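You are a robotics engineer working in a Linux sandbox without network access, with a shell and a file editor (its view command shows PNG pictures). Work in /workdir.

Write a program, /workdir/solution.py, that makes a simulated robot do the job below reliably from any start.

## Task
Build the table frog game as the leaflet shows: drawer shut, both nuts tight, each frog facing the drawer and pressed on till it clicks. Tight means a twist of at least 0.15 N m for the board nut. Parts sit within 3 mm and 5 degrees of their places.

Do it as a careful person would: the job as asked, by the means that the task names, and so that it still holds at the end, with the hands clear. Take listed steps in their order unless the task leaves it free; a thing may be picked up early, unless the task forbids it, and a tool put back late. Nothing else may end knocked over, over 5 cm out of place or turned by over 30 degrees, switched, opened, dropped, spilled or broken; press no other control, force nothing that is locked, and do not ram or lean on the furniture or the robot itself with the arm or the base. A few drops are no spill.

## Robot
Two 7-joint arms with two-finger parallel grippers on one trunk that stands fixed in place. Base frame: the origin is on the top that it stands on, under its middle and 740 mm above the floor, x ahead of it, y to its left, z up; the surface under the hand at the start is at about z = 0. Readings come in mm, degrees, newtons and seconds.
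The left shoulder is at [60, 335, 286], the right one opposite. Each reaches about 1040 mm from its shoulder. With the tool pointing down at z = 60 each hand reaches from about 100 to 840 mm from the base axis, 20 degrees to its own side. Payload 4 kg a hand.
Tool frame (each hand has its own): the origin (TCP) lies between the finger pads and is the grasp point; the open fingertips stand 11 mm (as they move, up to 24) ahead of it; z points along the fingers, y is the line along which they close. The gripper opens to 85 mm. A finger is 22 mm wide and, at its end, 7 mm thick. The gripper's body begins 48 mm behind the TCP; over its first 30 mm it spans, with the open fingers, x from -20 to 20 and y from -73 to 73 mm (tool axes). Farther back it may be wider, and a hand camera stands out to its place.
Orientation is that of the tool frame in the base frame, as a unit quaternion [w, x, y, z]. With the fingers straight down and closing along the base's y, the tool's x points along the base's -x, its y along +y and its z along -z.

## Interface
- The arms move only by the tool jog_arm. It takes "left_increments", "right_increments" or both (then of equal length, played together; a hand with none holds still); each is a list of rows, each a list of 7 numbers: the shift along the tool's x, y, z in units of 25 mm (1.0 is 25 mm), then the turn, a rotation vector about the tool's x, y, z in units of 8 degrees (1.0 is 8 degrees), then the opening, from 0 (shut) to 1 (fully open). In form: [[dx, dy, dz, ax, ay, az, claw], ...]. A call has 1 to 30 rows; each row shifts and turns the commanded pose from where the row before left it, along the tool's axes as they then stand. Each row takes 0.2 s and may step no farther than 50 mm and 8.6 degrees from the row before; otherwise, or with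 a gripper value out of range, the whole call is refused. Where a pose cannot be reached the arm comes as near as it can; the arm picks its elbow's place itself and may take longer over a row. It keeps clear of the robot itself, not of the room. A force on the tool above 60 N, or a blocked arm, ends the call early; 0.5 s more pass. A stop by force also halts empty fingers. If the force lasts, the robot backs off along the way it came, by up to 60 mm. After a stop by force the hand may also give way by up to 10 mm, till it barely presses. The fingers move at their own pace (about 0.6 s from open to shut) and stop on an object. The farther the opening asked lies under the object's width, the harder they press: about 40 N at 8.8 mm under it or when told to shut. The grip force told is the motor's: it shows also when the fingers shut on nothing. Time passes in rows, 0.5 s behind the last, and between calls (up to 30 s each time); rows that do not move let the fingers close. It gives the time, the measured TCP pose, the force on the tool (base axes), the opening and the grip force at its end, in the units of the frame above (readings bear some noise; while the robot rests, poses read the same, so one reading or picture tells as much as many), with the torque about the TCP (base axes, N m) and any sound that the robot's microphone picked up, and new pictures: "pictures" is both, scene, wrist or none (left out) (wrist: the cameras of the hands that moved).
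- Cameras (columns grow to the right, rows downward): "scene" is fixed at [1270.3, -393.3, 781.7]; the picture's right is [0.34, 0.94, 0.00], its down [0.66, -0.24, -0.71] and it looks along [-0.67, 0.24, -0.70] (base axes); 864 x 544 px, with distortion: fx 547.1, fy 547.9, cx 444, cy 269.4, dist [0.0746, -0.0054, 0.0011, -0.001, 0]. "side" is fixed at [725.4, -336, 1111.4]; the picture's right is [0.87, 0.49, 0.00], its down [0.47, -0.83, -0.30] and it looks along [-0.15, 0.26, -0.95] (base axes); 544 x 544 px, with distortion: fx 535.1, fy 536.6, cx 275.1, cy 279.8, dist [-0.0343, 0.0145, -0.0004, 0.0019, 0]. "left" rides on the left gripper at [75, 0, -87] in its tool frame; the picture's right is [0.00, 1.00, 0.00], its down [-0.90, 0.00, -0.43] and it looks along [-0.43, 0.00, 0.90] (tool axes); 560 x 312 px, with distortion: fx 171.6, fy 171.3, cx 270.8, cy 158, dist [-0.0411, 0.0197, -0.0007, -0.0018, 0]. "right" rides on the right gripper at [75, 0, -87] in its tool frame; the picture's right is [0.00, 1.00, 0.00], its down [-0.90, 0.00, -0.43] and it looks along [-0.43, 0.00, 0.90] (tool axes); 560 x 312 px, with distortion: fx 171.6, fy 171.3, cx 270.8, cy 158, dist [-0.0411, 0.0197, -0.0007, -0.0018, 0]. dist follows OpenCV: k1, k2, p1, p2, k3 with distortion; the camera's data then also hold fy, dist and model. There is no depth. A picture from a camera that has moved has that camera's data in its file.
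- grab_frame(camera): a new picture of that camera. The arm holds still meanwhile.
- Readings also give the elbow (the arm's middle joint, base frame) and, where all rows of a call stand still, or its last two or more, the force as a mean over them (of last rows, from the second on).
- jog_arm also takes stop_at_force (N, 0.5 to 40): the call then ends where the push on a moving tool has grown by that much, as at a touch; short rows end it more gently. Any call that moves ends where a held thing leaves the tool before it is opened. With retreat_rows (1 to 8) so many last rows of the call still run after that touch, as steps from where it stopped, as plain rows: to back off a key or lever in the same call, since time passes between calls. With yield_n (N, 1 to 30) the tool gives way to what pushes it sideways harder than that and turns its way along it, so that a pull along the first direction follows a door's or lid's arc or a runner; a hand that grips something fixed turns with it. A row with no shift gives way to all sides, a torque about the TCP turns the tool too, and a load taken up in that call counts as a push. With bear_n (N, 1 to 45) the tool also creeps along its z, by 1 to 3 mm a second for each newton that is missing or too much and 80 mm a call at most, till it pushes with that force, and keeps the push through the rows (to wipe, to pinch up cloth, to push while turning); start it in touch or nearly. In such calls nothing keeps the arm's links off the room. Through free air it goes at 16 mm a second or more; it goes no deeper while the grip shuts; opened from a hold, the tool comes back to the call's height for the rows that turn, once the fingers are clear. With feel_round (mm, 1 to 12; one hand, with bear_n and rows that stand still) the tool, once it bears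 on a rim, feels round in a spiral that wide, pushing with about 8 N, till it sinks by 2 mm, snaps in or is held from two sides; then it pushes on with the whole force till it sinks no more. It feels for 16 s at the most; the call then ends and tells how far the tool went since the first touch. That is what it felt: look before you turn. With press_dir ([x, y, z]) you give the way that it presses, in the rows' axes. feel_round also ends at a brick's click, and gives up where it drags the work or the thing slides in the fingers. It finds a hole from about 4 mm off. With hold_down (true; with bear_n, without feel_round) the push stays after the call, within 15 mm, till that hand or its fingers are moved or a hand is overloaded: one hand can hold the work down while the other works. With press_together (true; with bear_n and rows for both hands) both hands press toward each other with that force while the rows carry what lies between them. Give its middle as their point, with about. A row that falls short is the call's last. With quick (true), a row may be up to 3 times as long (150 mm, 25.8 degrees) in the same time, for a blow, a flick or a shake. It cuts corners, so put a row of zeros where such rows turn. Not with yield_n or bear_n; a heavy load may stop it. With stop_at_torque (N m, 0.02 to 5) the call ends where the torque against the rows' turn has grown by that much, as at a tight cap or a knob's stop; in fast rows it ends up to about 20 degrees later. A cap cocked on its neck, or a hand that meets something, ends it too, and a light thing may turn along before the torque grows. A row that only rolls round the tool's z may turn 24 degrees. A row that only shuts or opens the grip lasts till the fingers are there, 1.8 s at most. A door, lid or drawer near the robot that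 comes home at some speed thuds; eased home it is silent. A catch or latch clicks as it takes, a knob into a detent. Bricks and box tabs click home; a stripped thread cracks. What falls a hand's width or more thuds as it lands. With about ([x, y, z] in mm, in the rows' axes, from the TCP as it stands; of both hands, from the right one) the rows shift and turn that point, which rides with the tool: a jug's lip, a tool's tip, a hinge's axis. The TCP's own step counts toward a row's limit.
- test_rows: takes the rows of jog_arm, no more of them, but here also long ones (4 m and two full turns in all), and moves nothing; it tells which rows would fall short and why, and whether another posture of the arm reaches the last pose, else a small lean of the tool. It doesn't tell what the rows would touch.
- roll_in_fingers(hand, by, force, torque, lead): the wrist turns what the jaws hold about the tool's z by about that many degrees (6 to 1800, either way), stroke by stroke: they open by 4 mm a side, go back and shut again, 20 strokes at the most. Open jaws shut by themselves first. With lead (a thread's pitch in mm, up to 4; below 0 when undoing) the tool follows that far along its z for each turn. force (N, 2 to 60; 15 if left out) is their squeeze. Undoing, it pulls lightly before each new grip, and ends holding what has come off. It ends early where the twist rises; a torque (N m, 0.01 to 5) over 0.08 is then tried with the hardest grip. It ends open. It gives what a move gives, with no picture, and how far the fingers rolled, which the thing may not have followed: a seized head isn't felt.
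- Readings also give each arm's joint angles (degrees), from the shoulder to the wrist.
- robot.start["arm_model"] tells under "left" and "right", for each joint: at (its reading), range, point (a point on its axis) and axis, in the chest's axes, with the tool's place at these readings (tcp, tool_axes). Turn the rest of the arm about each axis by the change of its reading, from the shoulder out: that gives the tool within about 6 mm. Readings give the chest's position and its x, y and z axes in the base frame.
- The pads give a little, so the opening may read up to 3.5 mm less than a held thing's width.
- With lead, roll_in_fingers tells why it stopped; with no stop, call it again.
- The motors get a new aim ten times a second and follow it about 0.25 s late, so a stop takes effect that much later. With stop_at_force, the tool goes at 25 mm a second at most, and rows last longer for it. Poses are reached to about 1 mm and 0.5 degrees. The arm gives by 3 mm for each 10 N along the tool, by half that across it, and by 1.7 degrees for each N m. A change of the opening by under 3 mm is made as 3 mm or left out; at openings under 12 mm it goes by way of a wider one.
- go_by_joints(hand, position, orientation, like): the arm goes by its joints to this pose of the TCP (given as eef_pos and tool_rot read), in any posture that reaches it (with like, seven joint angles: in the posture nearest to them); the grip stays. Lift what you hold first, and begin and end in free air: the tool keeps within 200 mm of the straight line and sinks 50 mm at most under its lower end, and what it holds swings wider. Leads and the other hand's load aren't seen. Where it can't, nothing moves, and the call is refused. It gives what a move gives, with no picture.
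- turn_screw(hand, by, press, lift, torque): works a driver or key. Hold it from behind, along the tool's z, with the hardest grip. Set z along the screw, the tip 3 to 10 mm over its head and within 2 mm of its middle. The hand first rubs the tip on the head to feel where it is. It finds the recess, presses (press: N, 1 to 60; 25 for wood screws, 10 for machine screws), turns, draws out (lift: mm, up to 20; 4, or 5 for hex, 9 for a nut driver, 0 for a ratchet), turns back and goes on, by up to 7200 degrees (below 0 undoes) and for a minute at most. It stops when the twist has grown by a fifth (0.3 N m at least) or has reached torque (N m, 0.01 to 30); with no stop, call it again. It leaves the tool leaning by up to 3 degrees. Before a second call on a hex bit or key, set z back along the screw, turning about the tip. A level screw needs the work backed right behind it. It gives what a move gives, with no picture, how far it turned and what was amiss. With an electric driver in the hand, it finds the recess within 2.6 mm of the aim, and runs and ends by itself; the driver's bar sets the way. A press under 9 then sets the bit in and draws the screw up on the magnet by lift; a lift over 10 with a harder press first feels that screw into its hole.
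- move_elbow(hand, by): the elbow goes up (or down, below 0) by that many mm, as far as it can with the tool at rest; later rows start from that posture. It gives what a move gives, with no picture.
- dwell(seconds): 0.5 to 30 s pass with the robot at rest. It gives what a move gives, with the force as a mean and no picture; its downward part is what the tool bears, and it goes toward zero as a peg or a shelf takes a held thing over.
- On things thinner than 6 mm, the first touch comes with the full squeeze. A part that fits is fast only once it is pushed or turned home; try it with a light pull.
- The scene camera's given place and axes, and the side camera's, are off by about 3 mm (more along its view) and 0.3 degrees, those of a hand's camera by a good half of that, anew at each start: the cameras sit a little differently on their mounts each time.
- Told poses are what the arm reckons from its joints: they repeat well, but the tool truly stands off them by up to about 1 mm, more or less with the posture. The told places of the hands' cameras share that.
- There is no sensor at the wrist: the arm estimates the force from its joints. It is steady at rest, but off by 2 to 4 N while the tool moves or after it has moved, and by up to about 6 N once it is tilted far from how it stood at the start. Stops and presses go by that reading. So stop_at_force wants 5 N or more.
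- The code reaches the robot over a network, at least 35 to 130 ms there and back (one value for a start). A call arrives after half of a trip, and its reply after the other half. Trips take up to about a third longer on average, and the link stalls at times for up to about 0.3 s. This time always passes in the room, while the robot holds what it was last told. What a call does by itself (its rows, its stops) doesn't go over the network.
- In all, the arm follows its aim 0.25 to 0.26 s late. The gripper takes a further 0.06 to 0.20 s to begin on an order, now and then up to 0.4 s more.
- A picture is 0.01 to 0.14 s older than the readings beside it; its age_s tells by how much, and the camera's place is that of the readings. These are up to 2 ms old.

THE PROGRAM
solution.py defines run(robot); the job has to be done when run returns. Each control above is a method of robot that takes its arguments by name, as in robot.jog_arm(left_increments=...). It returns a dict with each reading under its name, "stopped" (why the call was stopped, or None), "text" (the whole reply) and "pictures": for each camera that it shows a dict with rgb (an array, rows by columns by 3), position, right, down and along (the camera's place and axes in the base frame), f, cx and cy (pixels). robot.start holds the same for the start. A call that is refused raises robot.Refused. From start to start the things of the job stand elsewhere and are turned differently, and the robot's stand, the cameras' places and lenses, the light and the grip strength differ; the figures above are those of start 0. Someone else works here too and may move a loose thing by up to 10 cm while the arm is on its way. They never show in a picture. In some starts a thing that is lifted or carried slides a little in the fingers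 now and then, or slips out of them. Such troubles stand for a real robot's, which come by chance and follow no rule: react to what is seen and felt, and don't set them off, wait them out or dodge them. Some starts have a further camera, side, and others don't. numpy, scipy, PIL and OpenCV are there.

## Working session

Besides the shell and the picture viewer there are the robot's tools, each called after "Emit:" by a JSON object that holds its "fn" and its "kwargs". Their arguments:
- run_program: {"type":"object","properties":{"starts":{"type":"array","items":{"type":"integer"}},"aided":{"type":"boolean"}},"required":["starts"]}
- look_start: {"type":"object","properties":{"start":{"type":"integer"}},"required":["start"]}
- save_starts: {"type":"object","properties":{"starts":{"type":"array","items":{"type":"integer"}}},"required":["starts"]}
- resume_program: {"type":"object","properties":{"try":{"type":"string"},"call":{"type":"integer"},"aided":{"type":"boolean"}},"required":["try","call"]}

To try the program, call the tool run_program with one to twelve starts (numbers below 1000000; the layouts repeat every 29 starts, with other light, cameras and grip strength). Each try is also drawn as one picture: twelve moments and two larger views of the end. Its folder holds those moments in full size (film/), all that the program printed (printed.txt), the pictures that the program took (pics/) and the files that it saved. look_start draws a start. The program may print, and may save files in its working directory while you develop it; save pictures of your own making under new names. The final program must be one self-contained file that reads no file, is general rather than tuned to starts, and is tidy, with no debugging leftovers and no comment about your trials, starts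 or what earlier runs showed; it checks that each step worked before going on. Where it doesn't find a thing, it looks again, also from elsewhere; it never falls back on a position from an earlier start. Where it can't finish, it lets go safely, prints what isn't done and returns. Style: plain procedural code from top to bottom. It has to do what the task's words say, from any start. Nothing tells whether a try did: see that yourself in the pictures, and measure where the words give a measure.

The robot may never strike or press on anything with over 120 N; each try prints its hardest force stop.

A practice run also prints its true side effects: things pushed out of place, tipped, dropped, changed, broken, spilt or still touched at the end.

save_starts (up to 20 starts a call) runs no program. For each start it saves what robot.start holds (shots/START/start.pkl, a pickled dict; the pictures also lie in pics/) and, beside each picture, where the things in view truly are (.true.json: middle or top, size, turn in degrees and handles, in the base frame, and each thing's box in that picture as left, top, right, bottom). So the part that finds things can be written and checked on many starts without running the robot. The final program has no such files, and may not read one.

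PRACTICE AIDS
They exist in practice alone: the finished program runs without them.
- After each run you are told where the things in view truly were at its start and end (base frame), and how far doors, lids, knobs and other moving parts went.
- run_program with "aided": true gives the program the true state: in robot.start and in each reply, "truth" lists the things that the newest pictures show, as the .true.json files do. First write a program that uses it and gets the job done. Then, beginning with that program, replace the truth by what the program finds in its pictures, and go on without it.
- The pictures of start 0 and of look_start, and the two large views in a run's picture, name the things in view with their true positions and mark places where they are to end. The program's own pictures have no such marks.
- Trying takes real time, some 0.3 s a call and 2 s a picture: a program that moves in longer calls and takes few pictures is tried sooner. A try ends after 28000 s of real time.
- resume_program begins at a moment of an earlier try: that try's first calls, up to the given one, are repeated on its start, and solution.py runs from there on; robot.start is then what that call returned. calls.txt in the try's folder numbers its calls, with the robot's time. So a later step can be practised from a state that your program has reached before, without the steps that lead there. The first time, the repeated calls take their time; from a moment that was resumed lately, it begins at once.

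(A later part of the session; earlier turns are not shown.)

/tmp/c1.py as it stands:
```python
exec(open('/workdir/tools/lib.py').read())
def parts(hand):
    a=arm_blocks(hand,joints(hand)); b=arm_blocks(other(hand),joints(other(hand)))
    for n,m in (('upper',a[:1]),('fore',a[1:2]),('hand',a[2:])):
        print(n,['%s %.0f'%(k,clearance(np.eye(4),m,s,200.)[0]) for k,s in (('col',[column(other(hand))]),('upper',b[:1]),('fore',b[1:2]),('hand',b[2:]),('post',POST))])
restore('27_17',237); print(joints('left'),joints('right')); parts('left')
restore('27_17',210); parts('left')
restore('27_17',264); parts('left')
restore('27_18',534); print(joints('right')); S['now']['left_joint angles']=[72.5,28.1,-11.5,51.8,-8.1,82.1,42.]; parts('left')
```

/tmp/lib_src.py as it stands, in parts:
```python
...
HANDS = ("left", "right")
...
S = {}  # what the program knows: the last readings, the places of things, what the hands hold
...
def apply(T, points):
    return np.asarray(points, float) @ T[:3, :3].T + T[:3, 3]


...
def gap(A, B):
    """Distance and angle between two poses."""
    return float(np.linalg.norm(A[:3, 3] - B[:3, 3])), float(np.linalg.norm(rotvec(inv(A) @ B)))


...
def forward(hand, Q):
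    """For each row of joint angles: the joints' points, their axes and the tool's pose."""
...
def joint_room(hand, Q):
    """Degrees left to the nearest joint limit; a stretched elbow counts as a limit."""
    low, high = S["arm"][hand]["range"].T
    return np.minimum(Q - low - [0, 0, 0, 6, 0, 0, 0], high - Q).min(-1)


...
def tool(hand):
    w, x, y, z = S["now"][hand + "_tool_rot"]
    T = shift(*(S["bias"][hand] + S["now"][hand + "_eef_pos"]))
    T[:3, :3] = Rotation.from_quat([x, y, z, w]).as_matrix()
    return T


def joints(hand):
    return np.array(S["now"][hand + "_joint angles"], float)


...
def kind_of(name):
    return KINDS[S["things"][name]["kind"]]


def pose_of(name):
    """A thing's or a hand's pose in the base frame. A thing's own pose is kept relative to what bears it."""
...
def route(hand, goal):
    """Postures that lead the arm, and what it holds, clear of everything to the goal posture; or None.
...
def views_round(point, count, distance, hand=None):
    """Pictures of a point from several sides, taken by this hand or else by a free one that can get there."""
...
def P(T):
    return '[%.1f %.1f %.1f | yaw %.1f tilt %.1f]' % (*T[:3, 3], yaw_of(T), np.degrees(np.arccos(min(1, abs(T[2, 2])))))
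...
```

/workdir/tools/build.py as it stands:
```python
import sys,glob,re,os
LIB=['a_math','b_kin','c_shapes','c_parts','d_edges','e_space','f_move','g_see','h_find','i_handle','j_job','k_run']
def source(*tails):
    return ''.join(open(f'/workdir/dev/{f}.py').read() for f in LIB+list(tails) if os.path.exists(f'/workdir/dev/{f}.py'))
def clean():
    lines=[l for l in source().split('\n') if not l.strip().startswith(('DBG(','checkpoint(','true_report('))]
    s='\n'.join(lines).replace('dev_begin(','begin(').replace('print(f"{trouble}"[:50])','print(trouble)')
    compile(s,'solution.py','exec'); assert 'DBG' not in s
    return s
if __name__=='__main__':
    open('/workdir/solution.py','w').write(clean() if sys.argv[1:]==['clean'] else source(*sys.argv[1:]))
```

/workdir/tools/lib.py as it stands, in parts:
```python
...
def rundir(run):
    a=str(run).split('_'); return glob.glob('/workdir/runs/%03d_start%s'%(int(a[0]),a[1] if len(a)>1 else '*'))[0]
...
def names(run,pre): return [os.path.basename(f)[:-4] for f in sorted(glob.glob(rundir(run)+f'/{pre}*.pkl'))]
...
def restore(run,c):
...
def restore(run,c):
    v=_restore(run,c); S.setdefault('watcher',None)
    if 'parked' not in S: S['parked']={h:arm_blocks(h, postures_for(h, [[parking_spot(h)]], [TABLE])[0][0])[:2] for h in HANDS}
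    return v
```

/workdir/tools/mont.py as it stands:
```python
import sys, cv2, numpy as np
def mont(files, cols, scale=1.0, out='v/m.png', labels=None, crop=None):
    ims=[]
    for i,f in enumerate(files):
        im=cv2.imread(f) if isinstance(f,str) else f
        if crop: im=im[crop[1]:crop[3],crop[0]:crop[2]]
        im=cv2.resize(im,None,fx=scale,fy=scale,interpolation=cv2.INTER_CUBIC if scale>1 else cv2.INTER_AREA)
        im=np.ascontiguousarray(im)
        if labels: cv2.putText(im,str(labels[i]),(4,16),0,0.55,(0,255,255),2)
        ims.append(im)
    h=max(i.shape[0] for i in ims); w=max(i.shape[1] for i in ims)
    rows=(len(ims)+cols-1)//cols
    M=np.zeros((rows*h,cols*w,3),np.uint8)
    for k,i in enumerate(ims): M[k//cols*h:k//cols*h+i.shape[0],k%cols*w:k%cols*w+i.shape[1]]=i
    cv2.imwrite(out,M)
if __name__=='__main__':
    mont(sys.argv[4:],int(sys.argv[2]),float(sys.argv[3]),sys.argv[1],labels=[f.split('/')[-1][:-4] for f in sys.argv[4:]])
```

```bash
cd /workdir && cat dev/c_parts.py dev/x_dbg.py dev/x_drop.py dev/c1.py dev/r1.py; cat tools/lg.sh
```

```text
# ---------------------------------------------------------------- the parts
# Each has its origin in the middle of its foot, x along its width and its front toward -y.

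SIDES = (-1, 1)


def grips(point, width, closing, leans, gape=16.0, roll=0.0, cost=0.0, final=True):
    """Grips with the pads' ends round a point, closing along the part's y turned by closing degrees."""
    return [{"pose": shift(*point) @ turn("z", closing) @ turn("y", roll) @ turn("z", half) @ DOWN @ turn("y", lean)
             @ shift(0, 0, 9 - fingertip(width)), "width": width, "gape": min(85, width + gape), "final": final,
             "slant": np.eye(4), "tipped": np.eye(4), "cost": cost + 0.1 * abs(lean) + 0.004 * lean ** 2}
            for half in (0, 180) for lean in leans]


def turned(T, ways):
    return [{**grip, "pose": T @ grip["pose"]} for grip in ways]


def part(outline, blocks, skin, cell, rolls=(0,), ends=(0,), **more):
    """A part's edges, solids and coloured surface; cell is the grain with which it is searched for.

    It has the same shape when it is rolled about its x, or turned about its z, by any of these angles."""
    skin = np.concatenate(skin)
    middle, colours = (skin[:, :3].min(0) + skin[:, :3].max(0)) / 2, skin[:, 3].astype(int)
    return {"outline": np.concatenate(outline), "blocks": blocks, "skin": skin, "cell": cell, "middle": middle,
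            "colour": np.bincount(colours, np.where(colours == BROWN, 1e-3, 1)).argmax(), "palette": EVIDENCE[np.unique(colours)].max(0),
            "flips": [shift(*middle) @ turn("z", end) @ turn("x", roll) @ shift(*-middle) for end in ends for roll in rolls],
            "rests": [np.eye(4)], "symmetry": 360, "round": False, **more}


def cabinet_model():
    outline = [line((-95, -75, 62), (95, -75, 62)), line((-81, -63, 62), (81, -63, 62)), loop(-95, 95, 51, 75, 80),
               line((-81, -75, 52), (81, -75, 52)), line((-81, -63, 52), (81, -63, 52)), line((-95, -75, 12), (95, -75, 12)),
               loop(-90.6, 90.6, 58.5, 67.5, 80), loop(-95, 95, -75, 75, 0, 8), uprights(-95, 95, -75, 75, 0, 62)]
    blocks = [block(-95, 95, -75, -63, 52, 62), block(-95, 95, 51, 75, 0, 80), block(-95, 95, -75, 75, 0, 12)]
    for s in SIDES:
        outline += [line((95 * s, -75, 62), (95 * s, 51, 62)), line((81 * s, -63, 62), (81 * s, 51, 62)),
                    line((81 * s, -75, 12), (81 * s, -75, 52)), line((81 * s, -75, 12), (81 * s, 51, 12), pitch=8),
                    line((88 * s, -42, 63), (88 * s, -42, 75), 3, 3), line((95 * s, 51, 62), (95 * s, 51, 80))]
        blocks += [block(81 * s, 95 * s, -75, 75, 0, 62), block(85.5 * s, 90.5 * s, -44.5, -39.5, 62, 76)]
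    skin = [coat(GREEN, blocks, 4.5), coat(BROWN, [block(-78, 78, -72, 48, 12.1, 12.1)], 3)]
    return part(outline, blocks, skin, 8, grips=grips((0, 63, 60), 24, 0, (0, -15, 15, -30, 30)))


def drawer_model():
    outline = [cage(-88, 88, -58, -50, 0, 38), line((-80, 76, 36), (80, 76, 36)), line((-80, 76, 0), (80, 76, 0), pitch=8),
               loop(-73.4, 73.4, -35.3, 69.3, 36), line((0, -76, 19), (0, -66, 19), 8.7, 3)]
    blocks = [block(-88, 88, -58, -50, 0, 38), block(-80, 80, -50, -35.3, 0, 36), block(-80, 80, 69.3, 76, 0, 36),
              block(-80, 80, -50, 76, 0, 5), block(-8, 8, -76, -58, 11, 27)]
    leans = (0, -20, 20, -35, 35, -50, 50)
    held = []
    for s in SIDES:
        outline += [line((80 * s, -50, 36), (80 * s, 76, 36)), line((80 * s, 76, 0), (80 * s, 76, 36)),
                    line((80 * s, -50, 0), (80 * s, 76, 0), pitch=8)]
        outline += [loop(a * s, b * s, c, d, 34, 3) for a, b in ((18.5, 22.6), (29.5, 33.5)) for c, d in ((-35.3, -29.3), (63.3, 69.3))]
        blocks += [block(73.4 * s, 80 * s, -50, 76, 0, 36)]
        held += grips((26 * s, -43.65, 26), 28.7, 0, leans, 8) + grips((26 * s, 69.65, 23), 12.7, 0, leans, cost=2, final=False)
        held += [grip for y in (0, 30) for grip in grips((76.7 * s, y, 23), 6.6, 90, leans, 20, cost=2 + y / 10, final=False)]
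    return part(outline, blocks, [coat(RED, blocks[:1], 3), coat(WOOD, blocks[1:], 4)], 7, grips=held)


def board_model():
    outline = [cage(-95, 95, -62.5, 62.5, 0, 8), ring(0, -27.5, 8, 17), ring(0, -27.5, 8, 12.5)]
    outline += [line((x, 32.5, 9), (x, 32.5, 14), 3, 2) for x in (-60, 0, 60)]
    blocks = [block(-95, 95, -62.5, 62.5, 0, 8)] + [block(x - 2.5, x + 2.5, 30, 35, 8, 15) for x in (-60, 0, 60)]
    held = grips((0, -27.5, 23), 52, 90, (0, -15, 15, -30, 30, -42, 42))
    for s in SIDES:
        outline += [ring(88 * s, -29.5, 8, 3.5, 12), ring(52 * s, -23.5, 8, 15), ring(52 * s, -23.5, 8, 10.5),
                    loop(18 * s, 26 * s, -39.5, -32.3, 37), loop(18 * s, 26 * s, -22.7, -15.5, 37),
                    uprights(18 * s, 26 * s, -39.5, -15.5, 8, 37)]
        blocks += [block(18 * s, 26 * s, -39.5, -15.5, 8, 37)]
        held += grips((22 * s, -27.5, 23), 24, 0, (0, -15, 15, -30, 30), cost=8)
    skin = [coat(WHITE, blocks[:1], 3.5), coat(BLUE, blocks[4:], 3)]
    skin += [coat_round(BROWN, egg(x, y, 8.1, r, r, 0.05), 2, True) for x, y, r in ((0, -27.5, 17), (52, -23.5, 15), (-52, -23.5, 15))]
    return part(outline, blocks, skin, 6, grips=held)


def holder_model():
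    rails = [(y + s * half, y + s * (half + 6)) for y, half in ((-50, 3.5), (0, 3.5), (50, 4.7)) for s in SIDES]
    blocks = [block(-60, 60, -70, 70, 0, 10)] + [block(-60, 60, *rail, 10, 22) for rail in rails]
    return part([cage(-60, 60, -70, 70, 0, 10)] + [loop(-60, 60, *rail, 22, 6) for rail in rails], blocks, [coat(BROWN, blocks, 3.5)], 6)


def plate(half, thick, height):
    """The outline of an upright plate; its short edges, which tell most when it is held, have many points."""
    ends = [line((half * s, -1.4, z), (half * s, 1.4, z), pitch=0.25) for s in SIDES for z in (0, height)]
    return [cage(-half, half, -thick / 2, thick / 2, 0, height, 3)] + ends


def divider_model():
    """Beside the backboard the hand comes down at a slant, and rights itself partly before it shuts."""
    held = [{**grip, "slant": inv(grip["pose"]) @ shift(0, 0, 26) @ turn("x", roll) @ shift(0, 0, -23) @ grip["pose"]}
            for grip in grips((0, 0, 23.5), 6, 0, (0,), 10, cost=20) + grips((0, 0, 26), 6, 0, (-15, 15), 10, cost=24) for roll in (-14, 14)]
    held += grips((0, 0, 23), 6, 0, (0,), 12) + grips((0, 0, 26), 6, 0, (-15, 15, -25, 25), 12, cost=4)
    rests = [np.eye(4)]
    for s in SIDES:
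        rests += [shift(0, 0, 3) @ turn("x", 90 * s) @ shift(0, 0, -15.5)]
        held += grips((24 * s, 0, 23), 6, 0, (0,), 12, cost=60)
        held += [grip for roll in (25, 55, 90, 125) for grip in grips((42 * s, 0, 24 - roll / 11), 6, 0, (0,), 12, roll * s, 10, False)]
        for x in (-38, -19, 0, 19, 38):  # by its edges, when it lies on a face
            held += turned(inv(rests[-1]), grips((x, 0, 9.7), 31, 0, (0,), 12, 0, 10, False) + grips((x, 0, 13.6), 31, 0, (-25, 25), 12, 0, 15, False))
    blocks = [block(-51.5, 51.5, -3, 3, 0, 31)]
    return part(plate(51.5, 6, 31), blocks, [coat(BRASS, blocks, 2)], 4, (0, 180), (0, 180), symmetry=180, rests=rests, grips=held)


def backboard_model():
    """It is held off its middle, so that the hand's camera sees down along one end."""
    blocks = [block(-90, 90, -4, 4, 0, 128)]
    held = [grip for s in SIDES for grip in grips((30 * s, 0, 105), 8, 0, (0, -15, 15, -30, 30))
            if apply(grip["pose"], (75, 0, -87))[0] * s > 96]
    rests = [np.eye(4)]
    for s in SIDES:
        rests += [shift(0, 0, 4) @ turn("x", 90 * s) @ shift(0, 0, -64)]
        for x, z, roll in [(x, 64 + 50 * s, 90 - 90 * s) for x in (-70, -35, 0, 35, 70)] + [(76 * s, z, 90 * s) for z in (20, 64, 108)]:
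            held += grips((x, 0, z), 8, 0, (0, -30, 30), 16, roll, 10, False)
    skin = coat(BLUE, blocks, 3)
    x, y, z = skin[:, :3].T
    for colour, spot in ((RED, np.abs(z - 108) < 16), (GREEN, np.abs(z - 36) < 10), (BRASS, np.hypot(x / 2 - 20, z - 77) < 8)):
        skin[spot & (y < -3) & (np.abs(x) < 82), 3] = colour
    return part(plate(90, 8, 128), blocks, [skin], 7, (0, 180), (0, 180), rests=rests, grips=held)


def spun(degrees):
    """A turn of the wheel about its axle."""
    return shift(0, 0, 12.7) @ turn("x", degrees) @ shift(0, 0, -12.7)


def wheel_model():
    """The wheel lies on two of its four blades."""
    blades = [shift(0, 0, 12.7) @ turn("x", angle) for angle in (45, 135)]
    outline = [moved_outline(T, cage(-16.5, 16.5, -16, 16, -2, 2, 3)) for T in blades]
    outline += [line((17 * s, 0, 12.7), (28 * s, 0, 12.7), 3, 2) for s in SIDES]
    outline += [moved_outline(shift(0, 0, 12.7) @ turn("y", 90 * s), ring(0, 0, 29, 3, 10, (-1, 0))) for s in SIDES]
    blocks = [b for T in blades for b in placed(T, [block(-16.5, 16.5, -16, 16, -2, 2)])] + [block(-29, 29, -2.5, 2.5, 10.2, 15.2)]
    held = grips((0, 0, 11.5), 25.4, 0, (0,)) + grips((0, 0, 15), 58, 90, (-15, 15, -30, 30), cost=8)
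    held += grips((0, 0, 15.5), 25.4, 0, (-20, 20, -35, 35, -50, 50), final=False)
    held += grips((0, 0, 16), 58, 90, (-45, 45), cost=8, final=False)
    return part(outline, blocks, [coat(RED, blocks[:2], 1.2)], 2, (0, 90, 180, 270), (0, 180), symmetry=180, grips=held)


def nut_model():
    """A disc on a narrower collar."""
    outline = [ring(0, 0, z, 12.8, 24, facing) for z, facing in ((13, (0, 1)), (4, (1, 0)), (4, (0, -1)))]
    outline += [ring(0, 0, 13, 3, 12, (0, 1)), ring(0, 0, 0, 3, 12, (0, -1)), ring(0, 0, 0, 7, 20, (0, -1)),
                ring(0, 0, 13, 12.8, 12, (1, 0)), line((0, 0, 5), (0, 0, 12), 12.8, 2)]
    disc = egg(0, 0, 8.5, 12.8, 12.8, 4.5)
    held = []
    for closing in range(0, 180, 30):
        held += grips((0, 0, 11), 25.5, closing, (0,)) + grips((0, 0, 2.5), 25.5, closing, (0,), roll=180, final=False)
        for z, lean in ((14, 20), (15, 35), (16, 50), (10, 70), (9, 110), (2, 135), (1, 160)):
            held += grips((0, 0, z), 25.5, closing, (-lean, lean), cost=-0.003 * lean ** 2 * (lean > 50), final=False)
    return part(outline, [block(-9, 9, -9, 9, 4, 9, 4)], [coat_round(BRASS, shape, 0.9, True) for shape in (disc, egg(0, 0, 2, 7, 7, 2))],
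                2, symmetry=10, eggs=[disc], rests=[np.eye(4), shift(0, 0, 13) @ turn("x", 180)], grips=held)


def frog_model(radius):
    """On its round foot: the tongue, the body and both jaws, then haunches, eyes, pupils and forelegs."""
    eggs = [egg(0, -11, 26.1, 12.2, 8.1, 6.6), egg(0, 4.1, 12.5, 18, 18.4, 16.1), egg(0, -11.8, 19, 16.2, 14.6, 4.6),
            egg(0, -6.1, 33.7, 16.4, 15.9, 5.5, -35.3)]
    for s in SIDES:
        eggs += [egg(16.2 * s, 6, 7.1, 4.6, 11.5, 8.2), egg(9.7 * s, -3.4, 38.8, 4.5, 4.5, 4.5),
                 egg(10.9 * s, -7.4, 41.1, 2, 2, 2), egg(10.8 * s, -12, 7.8, 3.7, 3.7, 8.9)]
    scale = radius / 23
    eggs = [egg(0, 0, 6, radius, radius, 6)] + [egg(0, 0, 12, scale, scale, scale) @ e for e in eggs]
    outline = [ring(0, 0, z, radius, 32, facing) for z, facing in ((0, (1, 0)), (0, (0, -1)), (12, (1, 0)), (12, (0, 1)))]
    outline += [line((0, 0, 1), (0, 0, 11), radius, 2), ring(0, 0, 0, 3.2, 10, (0, -1))]
    side = 0.55 * radius
    blocks = [block(-side, side, -side, side, 0.45 * radius, 0.45 * radius, 0.45 * radius),
              block(-9 * scale, 9 * scale, -17 * scale, 12 * scale, 12, 12 + 35 * scale, 9 * scale)]
    skin = [coat_round(RED if i == 1 else BRASS, e, 1.3 * scale, i == 0) for i, e in enumerate(eggs)]
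    held = [grip for closing in (90, 75, 105) for grip in grips((0, 0, 11.5), 2 * radius, closing, (0,), 9, cost=abs(closing - 90) / 3)]
    held += grips((0, 0, 14), 2 * radius, 90, (-15, 15, -28, 28), 9, cost=5)
    held = [{**grip, "cost": grip["cost"] + 15 * (grip["pose"][1, 0] > 0)} for grip in held]  # its turn shows best from the front
    rests = [np.eye(4)]
    lying = [(side * s, tilt, up) for side, tilt, up in ((52, 91, 0), (145, 97, 0), (127, 117.6, 3.3), (105, 102.3, 0)) for s in SIDES]
    for side, tilt, up in [(0, 85, 0), (180, 93, 0)] + lying:  # the side that is up, the tilt, the rim's height
        height = radius * np.sin(np.radians(tilt)) + max(0, 0.21 * (tilt - 90)) + up * scale
        rests += [shift(0, 0, height) @ turn("x", tilt) @ turn("z", side)]
        edge = turn("z", 90 - side) @ shift(-radius)  # it is stood up by its foot, and let go while it still leans on this edge
        for out, z, roll, lean in ((3, 9.5, 68, 30), (3, 9, 78, 26), (3, 8, 102, 0), (3, 8, 124, 0), (4, 6, 145, 0)):
            held += [{**grip, "tipped": edge @ turn("y", -lean) @ inv(edge)}
                     for grip in grips(apply(edge, (radius + out, 0, z)), 2 * radius, 90 - side, (0,), 18, roll, final=False)]
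    presses = grips((0, 0, 23), 36 * scale, 90, (0, -12, 12), 16)
    return part(outline, blocks, skin, 2.7 * scale, eggs=eggs, round=True, rests=rests, grips=held, presses=presses)


def leaflet_model():
    """A card that leans back over its foot; its print is a grid of pictures."""
    sheet = shift(0, -96, 2) @ turn("x", -30)
    pictures = [(x, 0, z) for x in (-154, -51, 51, 154) for z in (129, 219)] + [(-103, 0, 49), (103, 0, 49)]
    paper = [(x, 0, z) for x in (-198, -103, 0, 103, 198) for z in (85, 129, 174, 219, 260)] + [(x, 0, 49) for x in (-180, -35, 35, 180)]
    return part([moved_outline(sheet @ turn("x", 90), loop(-210, 210, 0, 304, 0, 8))],
                placed(sheet, [block(-210, 210, 0, 2, 0, 304)]) + [block(-210, 210, -96, 97, 0, 3)],
                [painted(PRINT, apply(sheet, pictures * 2)), painted(PAPER, apply(sheet, paper))], 12)


KINDS = {"cabinet": cabinet_model(), "drawer": drawer_model(), "board": board_model(), "holder": holder_model(),
         "divider": divider_model(), "backboard": backboard_model(), "wheel": wheel_model(), "nut": nut_model(),
         "big frog": frog_model(23), "small frog": frog_model(16), "leaflet": leaflet_model()}


import pickle, time, sys, os
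np.set_printoptions(precision=2, suppress=True, linewidth=170)
def P(T):
    return '[%.1f %.1f %.1f | yaw %.1f tilt %.1f]' % (*T[:3, 3], yaw_of(T), np.degrees(np.arccos(min(1, abs(T[2, 2])))))
def D(T):
    return '[%.2f %.2f %.2f | %.2f %.2f %.2f]' % (*T[:3, 3], *rotvec(T))
def DBG(*a):
    line = '%6.1f c%d ' % (S['now'].get('t', 0), S.get('calls', 0)) + ' '.join(str(x) for x in a)
    if S.get('log'): open('log.txt', 'a').write(line + '\n')
    else: print(line)
TRUE_KIND = {'frog game cabinet': 'cabinet', 'lane drawer': 'drawer', 'lane divider': 'divider', 'painted backboard': 'backboard', 'hole board': 'board', 'mill wheel': 'wheel', 'board nut': 'nut', 'big brass frog': 'big frog', 'small brass frog': 'small frog', 'leaflet': 'leaflet', 'board holder': 'holder'}
def things_from_truth(truth):
    S['things'] = {}
    count = {}
    for t in truth:
        k = TRUE_KIND[t['name']]; count[k] = count.get(k, 0) + 1
        name = k + ' %d' % count[k] if k in ('divider', 'nut', 'small frog') else k
        T = flat(*t['centre'][:2], t['yaw'], 10 if k in ('divider', 'backboard') else 0)
        S['things'][name] = {'kind': k, 'on': None, 'pose': T, 'true': t}
    if 'holder' not in S['things']:
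        S['things']['holder'] = {'kind': 'holder', 'on': None, 'pose': pose_of('backboard') @ shift(0, -50, -10)}
CENTRE = {'cabinet': (0, 0, 40), 'backboard': (0, 0, 64), 'divider': (0, 0, 15.5), 'drawer': (0, 0, 19), 'board': (0, 0, 18.5), 'wheel': (0, 0, 12.7), 'nut': (0, 0, 6.5), 'big frog': (0, -1.7, 28), 'small frog': (0, -1.2, 21.5), 'holder': (0, 0, 11)}
def ERR(name, T):
    kind = S['things'][name]['kind']; c = apply(T, CENTRE.get(kind, (0, 0, 0)))
    ts = [t for t in S.get('truth', []) if TRUE_KIND.get(t['name']) == kind]
    if not ts: return ''
    t = min(ts, key=lambda t: np.linalg.norm(c - t['centre']))
    e = c - t['centre']; dy = (yaw_of(T) - t['yaw'] + KINDS[kind]['symmetry'] / 2) % KINDS[kind]['symmetry'] - KINDS[kind]['symmetry'] / 2
    dt = np.degrees(np.arccos(np.clip(T[2, 2], -1, 1))) - t['tilt']
    return 'ERR%s %.1f %.1f %.1f y%.1f t%.1f' % ('!' if np.abs(e).max() > 2.5 or (kind not in ('nut',) and t['tilt'] < 20 and abs(dy) > 3) else '', *e, dy, dt)
def save_view(name, view):
    pickle.dump({k: v for k, v in view.items() if k != 'soft'}, open(name + '.pkl', 'wb'))
class Spy:
    """counts calls and logs stops"""
    def __init__(self, robot): self.robot = robot; self.Refused = robot.Refused; self.start = robot.start
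    def __getattr__(self, name):
        def f(**k):
            S['calls'] = S.get('calls', 0) + 1
            try: r = getattr(self.robot, name)(**k)
            except self.Refused as e:
                S['calls'] -= 1; DBG('    REFUSED', name, e, {a: np.round(b, 1) for a, b in k.items() if 'increments' not in a and a != 'hand'}, 'from', joints(k['hand']) if 'hand' in k else ''); raise
            if r.get('truth'): S['truth'] = r['truth']
            extra = [l for l in r.get('text', '').split('\n') if l and not l.startswith(('left_', 'right_', 't:', 'chest', 'stops so far')) and 'joints allow' not in l] if name != 'grab_frame' else []
            if r.get('stopped') or extra: DBG('    <%s>' % name, {a: b for a, b in k.items() if 'increments' not in a and a not in ('position', 'orientation', 'like')}, ' / '.join(extra).replace('the force on the tool changed by as much as was asked', 'touch').replace("; the commanded pose now lies on the row's line, as far along as the tool got", '')[:600])
            return r
        return f
_look = look
def look(camera):
    v = _look(camera)
    S['pics'] = S.get('pics', 0) + 1
    if S.get('log'):
        w = {k: x for k, x in v.items() if k not in ('soft',)}; w['things'] = {n: dict(t) for n, t in S['things'].items()}; w['poses'] = {n: pose_of(n) for n in S['things']}; w['S'] = {k: x for k, x in S.items() if k not in ('robot', 'now', 'ground')}; w['now'] = {k: x for k, x in S['now'].items() if k not in ('pictures', 'truth', 'arm_model')}
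        pickle.dump(w, open('v%04d.pkl' % S['calls'], 'wb'))
    return v
def checkpoint(name):
    pickle.dump({k: v for k, v in S.items() if k not in ('robot', 'now', 'ground')}, open('ck_%s.pkl' % name.replace(' ', '_'), 'wb'))
    DBG('== checkpoint', name, 'cpu %.0f' % time.process_time(), 'pics', S.get('pics'))
def dev_begin(robot, ck=None):
    if ck:
        d = pickle.load(open(ck, 'rb')); S.update(d.get('S', d)); S.update(robot=Spy(robot), now=robot.start, ground=TABLE)
        robot.start.setdefault('pictures', {}); robot.start['pictures'] = dict.fromkeys(['scene'])
    else: begin(Spy(robot))
    S['log'] = True


def true_report():
    truth = {}
    for camera in ('scene', 'side', 'left', 'right'):
        try: r = S['robot'].robot.grab_frame(camera=camera)
        except Exception as e: continue
        for t in r.get('truth') or []: truth[t['name'], tuple(t['centre'])] = t
    pickle.dump(list(truth.values()), open('truth_end.pkl', 'wb'))


DROP = {'rng': None, 'at': None}
DROP_CHANCE = CHANCES
_pick, _play, _swing = pick, play, swing
def pick(name, option):
    if DROP['rng'] is None: DROP['rng'] = np.random.default_rng(int(abs(S['robot'].start['left_eef_pos'][2]) * 10) + SEED)
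    rng = DROP['rng']; kind = S['things'][name]['kind']
    DROP['at'] = None
    if rng.random() < DROP_CHANCE.get(kind, 0) and DROP.get(name, 0) < 1 and S['things'][name]['on'] not in HANDS:
        DROP['at'] = 0 if rng.random() < 0.35 else int(rng.integers(1, 9)); DROP['name'] = name
    _pick(name, option)
def drop_now(hand):
    name = held_by(hand); DROP['at'] = None; DROP[name] = 1
    DBG('DROPPING', name, P(pose_of(name)))
    w = S['things'][name]['grip']['width']
    S['robot'].jog_arm(**{hand + '_increments': [[0, 0, 0, 0, 0, 0, min(1, (w + (8 if name != "cabinet" and name != "drawer" else 45)) / 85)]] * 4})
    S['claw'][hand] = min(85, w + (8 if name != "cabinet" and name != "drawer" else 45))
    _play(hand, [tool(hand)])
    put(name, pose_of(name)); S['things'][name]['dropped'] = True; S['lost'] |= {name} | {n for n in ("cabinet", "holder") if gap(pose_of(n), pose_of(name))[0] < 190}
    raise Trouble('dropped')
def due(hand):
    if DROP['at'] is None or held_by(hand) != DROP['name']: return False
    DROP['at'] -= 1
    return DROP['at'] < 0
def play(hand, poses, **limits):
    if len(poses) > 2 and due(hand):
        _play(hand, poses[:int(DROP['rng'].integers(len(poses) // 2, len(poses) + 1))], **limits); drop_now(hand)
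    return _play(hand, poses, **limits)
def swing(hand, goal, depth=0):
    r = _swing(hand, goal, depth)
    if depth == 0 and due(hand): drop_now(hand)
    return r

SEED = 3
CHANCES = {'nut': 0.25, 'backboard': 0.5, 'wheel': 0.1, 'big frog': 0.05}


def run(robot):
    dev_begin(robot, '/workdir/runs/025_start12/v0916.pkl')
    S.setdefault('watched', False); S['lost'].clear(); S['failures'] = {}
    put('backboard', flat(710.9, 97.0, -23.7) @ shift(0, 0, 0) @ KINDS['backboard']['rests'][2]) if False else None
    put('backboard', flat(736, 155, 0, 0)); S['things']['backboard']['dropped'] = True; S['lost'].add('backboard')
    try:
        print(persist(build, 3))
    except Stuck as s:
        print(s)
    clear_hands(); true_report()
#!/bin/bash
# lg.sh run start from_pattern [nlines]
f=/workdir/runs/$(printf %03d $1)_start$2/log.txt
n=$(grep -n -m1 -- "$3" $f | cut -d: -f1)
sed -n "${n:-1},\$p" $f | head -${4:-60} | cut -c1-${5:-190}
```

```bash
cd /workdir && cat dev/h_find.py | sed -n 200,395p; cat tools/lib.py; cat tools/mock.py
```

```text
        keep = np.argsort(-gains)[:max(60, int(0.95 * len(gains)))]
        turns = Rotation.from_quat(np.where(better, tried[0].as_quat(), turns.as_quat())[keep])
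        middles, gains = np.where(better, tried[1], middles)[keep], gains[keep]
    return [(score, nudge([*middle, *vector]) @ shift(*-part["middle"])) for score, middle, vector
            in zip(cover(sheets, skin, span / 15, spot, turns, middles)[1], middles + spot, turns.as_rotvec(degrees=True))]


def search_aloft(name, views, centre, radius):
    """Like search, for a thing that may lie at any height and slant, as on top of others."""
    if len(views) < 2:
        return []
    part, screens = shape_of(name), thing_blocks(name)
    span = np.linalg.norm(part["skin"][:, :3] - part["middle"], axis=1).max()
    grids = np.array([level_grid([*centre[:2], z], radius / 32, 64) for z in np.arange(3, 140, radius / 32)])
    votes = np.array([sum(worth * (free > 1) for worth, free in (novelty(view, name, grid) for view in views)) for grid in grids])
    votes = ndimage.gaussian_filter(np.maximum(votes - 1, 0).reshape(-1, 64, 64), 8 * span / radius, mode="constant").ravel()
    spots, results, least = grids.reshape(-1, 3), [], 0.2 * votes.max()

    def fit(score, T):
        T, share = refine(views, part, T, [4, 4, 4, 6, 6, 6], screens, (5, 3, 2, 1.5))
        under = min(clearance(T, part["blocks"], screens)[0], apply(T, part["skin"][:, :3])[:, 2].min())
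        borne = -4 - 2 * part["cell"] < under < 6
        return (0.5 * score + share + 0.08 * (part["cell"] > 5 and T[2, 2] > 0.9)) * borne, T, share, score

    while votes.max() > least and len(results) < 3:
        spot, starts = spots[votes.argmax()], []
        votes[np.linalg.norm(spots - spot, axis=1) < 1.5 * span] = 0
        for score, T in climb(name, views, spot):
            if len(starts) < 12 and all(far > span / 8 or angle > 15 for far, angle in (
                    gap(T @ flip, start) for _, start in starts for flip in part["flips"])):
                starts.append((score, T))
        fits = sorted((fit(*start) for start in starts), key=lambda f: -f[0])
        changes = [turn("z", spun) for spun in range(30, 360, 30)] if part["round"] else [
            shift(*part["middle"]) @ turn(axis, 180) @ shift(*-part["middle"]) for axis in "xyz"]
        fits += [fit(score, T @ change) for _, T, _, score in fits[:2] for change in changes]
        for _ in range(16):
            _, T, _, score = max(fits, key=lambda f: f[0])
            fits.append(fit(score, T @ shift(*part["middle"]) @ nudge(RANDOM.normal(0, 2.5, 6)) @ shift(*-part["middle"])))
        merit, T, share, _ = max(fits, key=lambda f: f[0])
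        results.append((merit, max((T @ flip for flip in part["flips"]), key=lambda T: T[2, 2]), share))
    return sorted(results, key=lambda f: -f[0])


def facing(views, name, T):
    """The backboard has the same shape in four poses: takes the one that its paint shows, if it shows another."""
    part, screens = kind_of(name), thing_blocks(name)

    def shown(T):
        scores = [0]
        for view in views:
            side = unit(apply(inv(T), view["pose"][:3, 3]) - part["middle"])[1]
            face = part["skin"][part["skin"][:, 1] * np.sign(side) > 3]
            seen = colours_at(view, apply(T, face[:, :3]), screens)[0]
            scores.append(EVIDENCE[face[:, 3].astype(int), seen].mean() * (abs(side) > 0.3))
        return sum(scores)

    return max((T @ flip for flip in part["flips"]), key=lambda U: shown(U) + 0.1 * np.allclose(U, T)) if name == "backboard" else T


def sure(name):
    """The merit from which a thing counts as found: less if it bears others, which hide its colours."""
    return 0.7 if any(thing["on"] == name for thing in S["things"].values()) else 0.82


def find_in(views, name, centre, radius):
    """Looks for a thing in these pictures and, once the hands may go low, makes sure of it from close by."""
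    part = kind_of(name)
    put(name, AWAY)
    for merit, T, share in search(name, views, centre, radius, 6)[:4]:
        DBG('  far', name, '%.2f %.2f' % (merit, share), P(T))
        if S["ground"] is TABLE:
            middle, distance = apply(T, part["middle"]), 180 + 10 * part["cell"]
            close = [view for view in views if np.linalg.norm(apply(view["pose"], (0, 0, distance)) - middle) < 80]
            if len(close) < 2:
                put(name, T)
                close = views_round(middle, 2, distance)
                views += close
                put(name, AWAY)
            merit, T, share = (search(name, close, middle, 110, 3) + [(0, T, 0)])[0]
            DBG('  near', name, '%.2f %.2f' % (merit, share), P(T))
            if 0.55 < merit < sure(name) and "table" in S:
                merit, T, share = (search_aloft(name, close, middle, 50 + 12 * part["cell"]) + [(0, T, 0)])[0]
                merit -= 0.1
                DBG('  aloft', name, '%.2f %.2f' % (merit, share), P(T))
        if merit > (sure(name) if S["ground"] is TABLE else 0.58):
            put(name, facing(views, name, T))
            return True
    return False


def find_near(name, centre):
    """Looks closely for a thing round this spot, on the table and on top of other things."""
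    def best(views, centre, radius):
        found = [(merit + 0.08, T, share) for merit, T, share in search(name, views, centre, radius, 3)]
        found = sorted(found + search_aloft(name, views, centre, radius), key=lambda f: -f[0])
        DBG('  best', name, [('%.2f %.2f' % (m, s), P(T)) for m, T, s in found[:3]], ERR(name, found[0][1]) if found else '')
        return found

    part = kind_of(name)
    put(name, AWAY)
    wide = views_round(np.array([*centre[:2], 40]), 3, 290)
    for merit, T, _ in best(wide, centre, 170)[:2]:
        if merit > 0.55:
            middle = apply(T, part["middle"])
            put(name, T)
            close = views_round(middle, 3, 160 + 14 * part["cell"])
            put(name, AWAY)
            for merit, T, _ in best(close, middle, 50 + 12 * part["cell"])[:1]:
                if merit > sure(name) + 0.1:
                    put(name, facing(wide + close, name, T))
                    return True
    return False


def find_leaflet(views):
    """Puts the leaflet where its print is seen best, and tells whether its outline lies there too."""
    part, size = KINDS["leaflet"], 128
    cell, skin = part["cell"], part["skin"]
    seen = {z: np.array([colours_at(view, level_grid(MIDDLE + z * UP, cell, size), [])[0] for view in views]) for z in set(skin[:, 2])}
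    layers = [(EVIDENCE[int(c)][seen[z]].sum(0) / (np.sum(seen[z] > 0, 0) + 1.5)).reshape(size, size) for z, c in skin[:, 2:]]
    yaws = np.arange(0, 360, 4)
    steps = [np.round(apply(turn("z", yaw), skin[:, :3])[:, :2] / cell).astype(int) for yaw in yaws]
    scores = np.array([sum(np.roll(layer, -step, (0, 1)) for layer, step in zip(layers, row)) for row in steps])
    i, *place = np.unravel_index(scores.argmax(), scores.shape)
    T, share = refine_on_table(views, part, flat(*MIDDLE[:2] + (np.array(place) - size // 2) * cell, yaws[i]), [], (12, 8, 5, 3, 2))
    DBG('  leaflet %.1f %.2f' % (scores.max(), share), P(T))
    put("leaflet", T)
    return share > 0.3


def find(name, views):
    """Looks for a thing all over the table: in these pictures first, then in new ones from elsewhere."""
    for aside in (0, 50, -50, 100):
        if aside or not views:
            views[:] = overview(aside)
        if find_leaflet(views) if name == "leaflet" else find_in(views, name, MIDDLE, 750):
            return
    raise Stuck(f"the {name} isn't to be seen")


def find_again(name):
    """Looks for a thing that isn't where it was: round its last place, on the things that could bear it, then everywhere."""
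    last = apply(pose_of(name), kind_of(name)["middle"])
    spots = ([last] if is_found(name) else []) + [pose_of(bearer)[:3, 3] for bearer in ("cabinet", "holder") if bearer != name]
    if not find_near(name, spots[0]):
        if not find_in(overview(), name, MIDDLE, 750) and not any(find_near(name, spot) for spot in spots):
            find(name, [])


def calibrate(hand):
    """Finds how a hand's camera sits on its mount, from pictures of the cabinet from four sides."""
    def fit(T):
        shots = [(view, KINDS["cabinet"], lambda x, eye=view["pose"]: eye @ nudge(x[:6]) @ inv(eye) @ T @ flat(*x[6:]),
                  thing_blocks("cabinet")) for view in views]
        x, share = fit_outline(shots, [2, 2, 3, 0.25, 0.25, 0.25, 8, 8, 3], (10, 6, 4, 3, 2, 1.5))
        return (inv(nudge(x[:6])), T @ flat(*x[6:])), share

    for _ in range(3):
        views = views_round(apply(pose_of("cabinet"), (0, 0, 50)), 4, 230, hand)
        (mount, T), share = best_fit(fit, pose_of("cabinet"), 8, 0.8)
        DBG('  mount', hand, D(mount), P(T), '%.2f' % share)
        if share > 0.65:
            S["mount"][hand] = mount
            put("cabinet", T)
            return
        for _, T, _ in search("cabinet", views[-1:], pose_of("cabinet")[:3, 3], 200, 1):
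            put("cabinet", T)
    raise Trouble("the cabinet isn't to be seen clearly")


def known_table():
    """The outline round all things and the arms' feet: the table is sure to reach that far."""
    points = [apply(pose_of(name), kind_of(name)["skin"][:, :3]) for name in S["things"]]
    points += [ring(*column(hand)[0][:3, 3], 50)[:, :3] for hand in HANDS]
    return cv2.convexHull(np.float32(np.concatenate(points)[:, :2]))


def survey():
    """Finds every thing on the table, and how the cameras sit on the hands."""
    for name in ("leaflet", "cabinet", "holder", "drawer", "board", "wheel", "big frog", "small frog 1", "small frog 2", "nut 1", "nut 2"):
        S["things"][name] = {"kind": name.rstrip(" 12"), "on": None, "pose": AWAY}
    names = list(S["things"])
    for name, y in (("divider 1", -50), ("divider 2", 0), ("backboard", 50)):
        S["things"][name] = {"kind": name.rstrip(" 12"), "on": "holder", "pose": shift(0, y, 10)}
    for hand in HANDS:
        glide(hand, raised(tool(hand), max(0, 340 - tool(hand)[2, 3])), pace=40)
    S["ground"], views = UNSEEN, []
    for name in names[:5]:
        find(name, views)
    S["ground"] = TABLE
    for hand in HANDS[::-1]:
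        calibrate(hand)
    for name in names[5:]:
        find(name, views)
    S["table"] = known_table()
    return True
import sys,pickle,glob,os,json
sys.path.insert(0,'/workdir/tools')
from mont import mont
import build as builder
exec(compile(builder.source('x_dbg'),'/tmp/lib_src.py','exec')); open('/tmp/lib_src.py','w').write(builder.source('x_dbg'))
class Fake:
    class Refused(Exception): pass
def true_things(s):
    out={}
    for f in sorted(glob.glob(f'/workdir/shots/{s}/pics/*.true.json')):
        for t in json.load(open(f))['things']: out[(t['name'],tuple(t['centre']))]=t
    return list(out.values())
def load_start(s):
    r=Fake(); r.start=pickle.load(open(f'/workdir/shots/{s}/start.pkl','rb')); begin(r); things_from_truth(true_things(s)); return r
def rundir(run):
    a=str(run).split('_'); return glob.glob('/workdir/runs/%03d_start%s'%(int(a[0]),a[1] if len(a)>1 else '*'))[0]
def V(run,n):
    v=pickle.load(open(rundir(run)+f'/{n}.pkl','rb')); v['soft']=cv2.GaussianBlur(np.float32(v['rgb']),(0,0),0.6); return v
def names(run,pre): return [os.path.basename(f)[:-4] for f in sorted(glob.glob(rundir(run)+f'/{pre}*.pkl'))]
def draw(v,items=(),s=2,crop=None,pad=25,blocks=()):
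    im=cv2.resize(v['rgb'][...,::-1],None,fx=s,fy=s,interpolation=cv2.INTER_CUBIC); allp=[]
    for it in items:
        part,T=it[:2]
        p,a=visible_outline(v,part,T,it[2] if len(it)>2 else ())
        if not len(p): continue
        uv=project(v,apply(T,p))[0]; allp.append(uv)
        for q in uv: cv2.circle(im,(int((q[0]+.5)*s*16-8),int((q[1]+.5)*s*16-8)),14,(255,0,255),-1,cv2.LINE_AA,4)
    for fr,hf,r in blocks:
        hf=hf+r; o=cage(-hf[0],hf[0],-hf[1],hf[1],-hf[2],hf[2],1.5); uv,d=project(v,apply(fr,o[:,:3]))
        for q in uv[d>10]: cv2.circle(im,(int((q[0]+.5)*s),int((q[1]+.5)*s)),0,(0,255,0),-1)
    if isinstance(crop,str) and allp:
        a=np.vstack(allp); crop=[*np.maximum(a.min(0)-pad,0).astype(int),*(a.max(0)+pad).astype(int)]
    if crop is not None and not isinstance(crop,str): im=im[int(max(0,crop[1])*s):int(crop[3]*s),int(max(0,crop[0])*s):int(crop[2]*s)]
    return im

def restore(run,c):
    have=[int(n[1:]) for n in names(run,'v0')+names(run,'v1')]; c=max(h for h in have if h<=c)
    v=V(run,'v%04d'%c); S.update(v['S']); S['ground']=TABLE; S['log']=False
    if 'now' in v: S['now']=v['now']; return v
    S['now']={'t':0}
    for h in HANDS:
        side=1 if h=='left' else -1; T=v['tool'] if h==v['camera'] else flat(300, 450 * side, 180 + 30 * side, 430) @ DOWN
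        x,y,z,w=Rotation.from_matrix(T[:3,:3]).as_quat()
        S['now'].update({h+'_eef_pos':T[:3,3]-S['bias'][h],h+'_tool_rot':[w,x,y,z],h+'_gripper_width':S['things'][held_by(h)]['grip']['width'] if held_by(h) else 85, h+'_joint angles':np.zeros(7)})
        if held_by(h): q=follow(h,S['things'][held_by(h)]['grip']['take'],T,10)[0][0]
        else: q=postures_for(h,[[T]],[TABLE])[0][0]
        S['now'][h+'_joint angles']=q
    return v
_restore=restore
def restore(run,c):
    v=_restore(run,c); S.setdefault('watcher',None)
    if 'parked' not in S: S['parked']={h:arm_blocks(h, postures_for(h, [[parking_spot(h)]], [TABLE])[0][0])[:2] for h in HANDS}
    return v
exec(open('/workdir/tools/lib.py').read())
class Mock:
    """kinematic stand-in; pictures come from a list of stored views"""
    class Refused(Exception): pass
    def __init__(s,views): s.views=views; s.start={'pictures':{}}; s.n=0; s.width=None
    def setq(s,h,q):
        T=forward(h,q)[2][0]; x,y,z,w=Rotation.from_matrix(T[:3,:3]).as_quat()
        S['now']={**S['now'],h+'_joint angles':q,h+'_eef_pos':T[:3,3]-S['bias'][h],h+'_tool_rot':[w,x,y,z],'stopped':None,h+'_ft_force':[0,0,0],h+'_grip_force':0}
        return S['now']
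    def go_by_joints(s,hand,like,**k): return s.setq(hand,np.array(like))
    def jog_arm(s,**k):
        for h in HANDS:
            if h+'_increments' in k:
                q=joints(h); T=tool(h)
                for r in k[h+'_increments']:
                    assert np.linalg.norm(r[:3])*25<=50 and np.linalg.norm(r[3:6])*8<=8.6,r
                    T=T@nudge([*np.multiply(r[:3],25),*np.multiply(r[3:6],8)]); q=follow(h,q,T,6)[0][0]
                s.setq(h,q)
                if r[6]>0 or not held_by(h): S['now'][h+'_gripper_width']=r[6]*85 if r[6]>0 else s.width or 0
        return S['now']
    def roll_in_fingers(s,**k): return {**S['now'],'stopped':'twist'}
def mock(run,c,calls):
    restore(run,c); views=[V(run,'v%04d'%c) for c in calls]; m=Mock(views); S['robot']=m
    def lk(cam): m.n+=1; return views[m.n%len(views)]
    globals()['look']=lk; return m
```

```bash
cd /workdir && grep -n "c57[0-9] \|c56[0-9] \|c58[0-9] " runs/029_start34/log.txt | cut -c1-260 | head -60; sed -n 565,590p runs/029_start34/calls.txt | cut -c1-330
```

```text
385:1575.3 c561   locate holder 0.81 [1.18 -0.18 0.15 | -0.19 0.03 -0.07]  1 ERR 2.2 1.3 -0.5 y-0.4 t0.1
386:1575.3 c561   locate backboard 0.98 [0.30 -0.60 -0.30 | -0.28 -0.77 -0.10]  1 ERR 2.0 1.3 -1.8 y-0.3 t0.3
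387:1580.7 c565   grasp [-0.54 0.47 0.33 | 0.24 0.08 0.31] opening 8.0 of 8 39.3
388:1584.0 c568   held backboard 0.96 [0.32 0.11 -0.05 | -0.15 0.12 -0.39] 1 ERR 2.0 1.6 -2.2 y0.7 t0.5
389:1588.8 c570 DROPPING backboard [464.5 -18.2 222.8 | yaw 106.2 tilt 0.3]
390:1588.8 c571     <jog_arm> {} heard: thud
391:1591.1 c572 TROUBLE dropped
392:1604.6 c579 TROUBLE no free way for the right arm
393:1608.4 c583 TROUBLE no free way for the right arm
394:1611.7 c587 TROUBLE no free way for the right arm
565 1580.7 s jog_arm
566 1582.6 s jog_arm
567 1584.0 s jog_arm
568 1584.0 s grab_frame
569 1585.6 s go_by_joints
570 1588.8 s go_by_joints
571 1590.4 s jog_arm
572 1591.1 s jog_arm
573 1592.6 s jog_arm
574 1594.8 s go_by_joints
575 1594.8 s grab_frame
576 1602.3 s go_by_joints
577 1603.1 s go_by_joints
578 1603.8 s go_by_joints
579 1604.6 s go_by_joints
580 1606.1 s go_by_joints
581 1606.9 s go_by_joints
582 1607.7 s go_by_joints
583 1608.4 s go_by_joints
584 1609.3 s go_by_joints
585 1610.1 s go_by_joints
586 1610.9 s go_by_joints
587 1611.7 s go_by_joints
588 1612.6 s go_by_joints
589 1613.4 s go_by_joints
590 1614.1 s go_by_joints
```

```bash
cd /workdir && cat > /tmp/c1.py <<'E'
exec(open('/workdir/tools/lib.py').read())
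v=restore('29_34',575)
print(v['camera'], joints('right'), joints('left'), P(tool('right')))
for n in S['things']: print(n,S['things'][n]['on'],P(pose_of(n)))
print(S['lost'])
log=[]
def fake_travel(hand,goal):
    way=route(hand,goal)
    print('travel',hand,goal,'room',joint_room(hand,goal),P(forward(hand,goal)[2][0]), None if way is None else len(way))
    for w in way or []: print('   ',w, joint_room(hand,w))
travel=fake_travel
look=lambda h: v
park=lambda *a: None
set_claw=lambda *a: None
last=apply(pose_of('backboard'),kind_of('backboard')['middle'])
print(last)
for n in S['lost']:
    print(n); views_round(apply(pose_of(n), kind_of(n)["middle"]), 2, 200,'right')
E
python3 /tmp/c1.py; ls runs/029_start34 | tail -20; sed -n 392,420p runs/029_start34/log.txt | cut -c1-200
```

```text
right [  24.5   24.1    1.2   96.9  -11.7   55.5 -107.1] [-22.3  -6.1   4.1  89.6   0.3  96.5  -3.4] [465.1 -97.8 202.4 | yaw -90.1 tilt 10.0]
leaflet None [533.7 287.4 0.3 | yaw 3.7 tilt 0.2]
cabinet None [524.3 -0.1 -0.6 | yaw 105.7 tilt 0.1]
holder None [688.2 -189.7 -0.5 | yaw 32.6 tilt 0.1]
drawer cabinet [549.0 7.4 10.0 | yaw 105.6 tilt 0.3]
board cabinet [536.7 3.6 61.7 | yaw 105.4 tilt 0.2]
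wheel board [562.8 11.0 77.1 | yaw 105.4 tilt 0.1]
big frog board [504.9 -5.2 70.1 | yaw 104.9 tilt 0.4]
small frog 1 board [520.9 -62.9 70.6 | yaw 108.0 tilt 0.6]
small frog 2 board [489.2 52.8 70.2 | yaw 105.2 tilt 0.4]
nut 1 cabinet [588.9 -73.4 69.3 | yaw 105.7 tilt 0.6]
nut 2 cabinet [540.9 96.0 69.7 | yaw 105.7 tilt 0.4]
divider 1 drawer [539.6 -22.4 15.1 | yaw -164.5 tilt 0.1]
divider 2 drawer [525.5 28.1 15.5 | yaw -164.4 tilt 0.1]
backboard None [0.0 0.0 -5000.0 | yaw 0.0 tilt 0.0]
{'backboard'}
[    0.     0. -4936.]
backboard
v0490.pkl
v0497.pkl
v0500.pkl
v0502.pkl
v0506.pkl
v0509.pkl
v0512.pkl
v0514.pkl
v0528.pkl
v0531.pkl
v0535.pkl
v0542.pkl
v0545.pkl
v0547.pkl
v0550.pkl
v0553.pkl
v0557.pkl
v0561.pkl
v0568.pkl
v0575.pkl
1604.6 c579 TROUBLE no free way for the right arm
1608.4 c583 TROUBLE no free way for the right arm
1611.7 c587 TROUBLE no free way for the right arm
1614.9 c591 TROUBLE no free way for the right arm
1618.1 c595 TROUBLE no free way for the right arm
1621.4 c599 TROUBLE no free way for the right arm
1624.6 c603 TROUBLE no free way for the right arm
1627.8 c607 TROUBLE no free way for the right arm
1631.2 c611 TROUBLE no free way for the right arm
1634.4 c615 TROUBLE no free way for the right arm
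1637.7 c619 TROUBLE no free way for the right arm
1640.9 c623 TROUBLE no free way for the right arm
1644.1 c627 TROUBLE no free way for the right arm
1647.4 c631 TROUBLE no free way for the right arm
1650.6 c635 TROUBLE no free way for the right arm
1653.9 c639 TROUBLE no free way for the right arm
1657.2 c643 TROUBLE no free way for the right arm
1660.4 c647 TROUBLE no free way for the right arm
```

```bash
cd /workdir && cat > /tmp/c2.py <<'E'
exec(open('/workdir/tools/lib.py').read())
import collections
for st in range(32,44):
    run='29_%d'%st; errs=[]
    ns=names(run,'v0')[::3]
    for n in ns:
        v=pickle.load(open(rundir(run)+f'/{n}.pkl','rb')); S.update(v['S']); S['now']=v['now']
        for h in HANDS:
            g=gap(tool(h),forward(h,joints(h))[2][0]); errs.append((*g,*joints(h),*tool(h)[:3,3]))
    errs=np.array(errs); print(st,len(errs),np.percentile(errs[:,0],[50,90,100]),np.percentile(errs[:,1],[50,90,100]),errs[errs[:,0].argmax(),2:])
E
python3 /tmp/c2.py
```

```text
32 130 [0.97 1.45 2.09] [0.08 0.14 0.19] [ 27.1   67.9   16.4   53.8    3.4   11.3  -24.2  909.26 -67.53  83.97]
33 160 [1.09 1.46 2.16] [0.1  0.15 0.2 ] [ 13.    25.    -1.1  113.1  -45.7   41.1  -73.5  449.11  82.68 166.46]
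34 108 [1.13 1.55 2.  ] [0.1  0.15 0.21] [  17.9    50.5     0.2    81.5   -26.5    40.   -104.1   619.87   55.52   52.96]
35 120 [1.08 1.51 1.81] [0.1  0.17 0.21] [  31.7    25.1     3.3   115.3   -12.3    31.7  -138.5   418.79  -98.45  119.32]
36 122 [1.26 1.61 1.99] [0.1  0.17 0.21] [ 40.3   41.3   -0.7   87.2   -0.1   51.7   28.1  453.83 -15.79  97.38]
37 124 [1.   1.48 2.16] [0.1  0.17 0.22] [  47.     42.5     2.2    73.9   -10.4    56.7  -130.4   454.24  130.6   150.3 ]
38 134 [1.08 1.4  1.9 ] [0.1  0.17 0.23] [ 45.4    7.7   -3.9  120.8   11.3   45.4  123.1  310.55  99.4  202.94]
39 114 [1.13 1.57 2.25] [0.1  0.16 0.23] [-23.8   -6.1    2.8   89.7    0.2   96.5   -3.3  301.26 449.37 429.6 ]
40 124 [1.23 1.62 2.2 ] [0.1  0.16 0.21] [ -23.1    -6.1     3.1    89.5     0.5    96.6    -3.9   300.34 -448.73  429.59]
41 168 [1.42 2.07 2.57] [0.09 0.15 0.24] [ 33.4   27.5   -1.9  106.     9.9   32.2  151.6  481.93 -63.58 142.73]
42 126 [1.2  1.68 2.31] [0.11 0.15 0.22] [  74.5    39.      2.     92.     -1.9    48.8  -131.6   204.59  151.79   96.01]
43 112 [1.22 1.5  1.93] [0.09 0.16 0.2 ] [  26.7    33.5    -0.9   101.2     0.7    45.9    61.4   460.4  -120.13  105.11]
```

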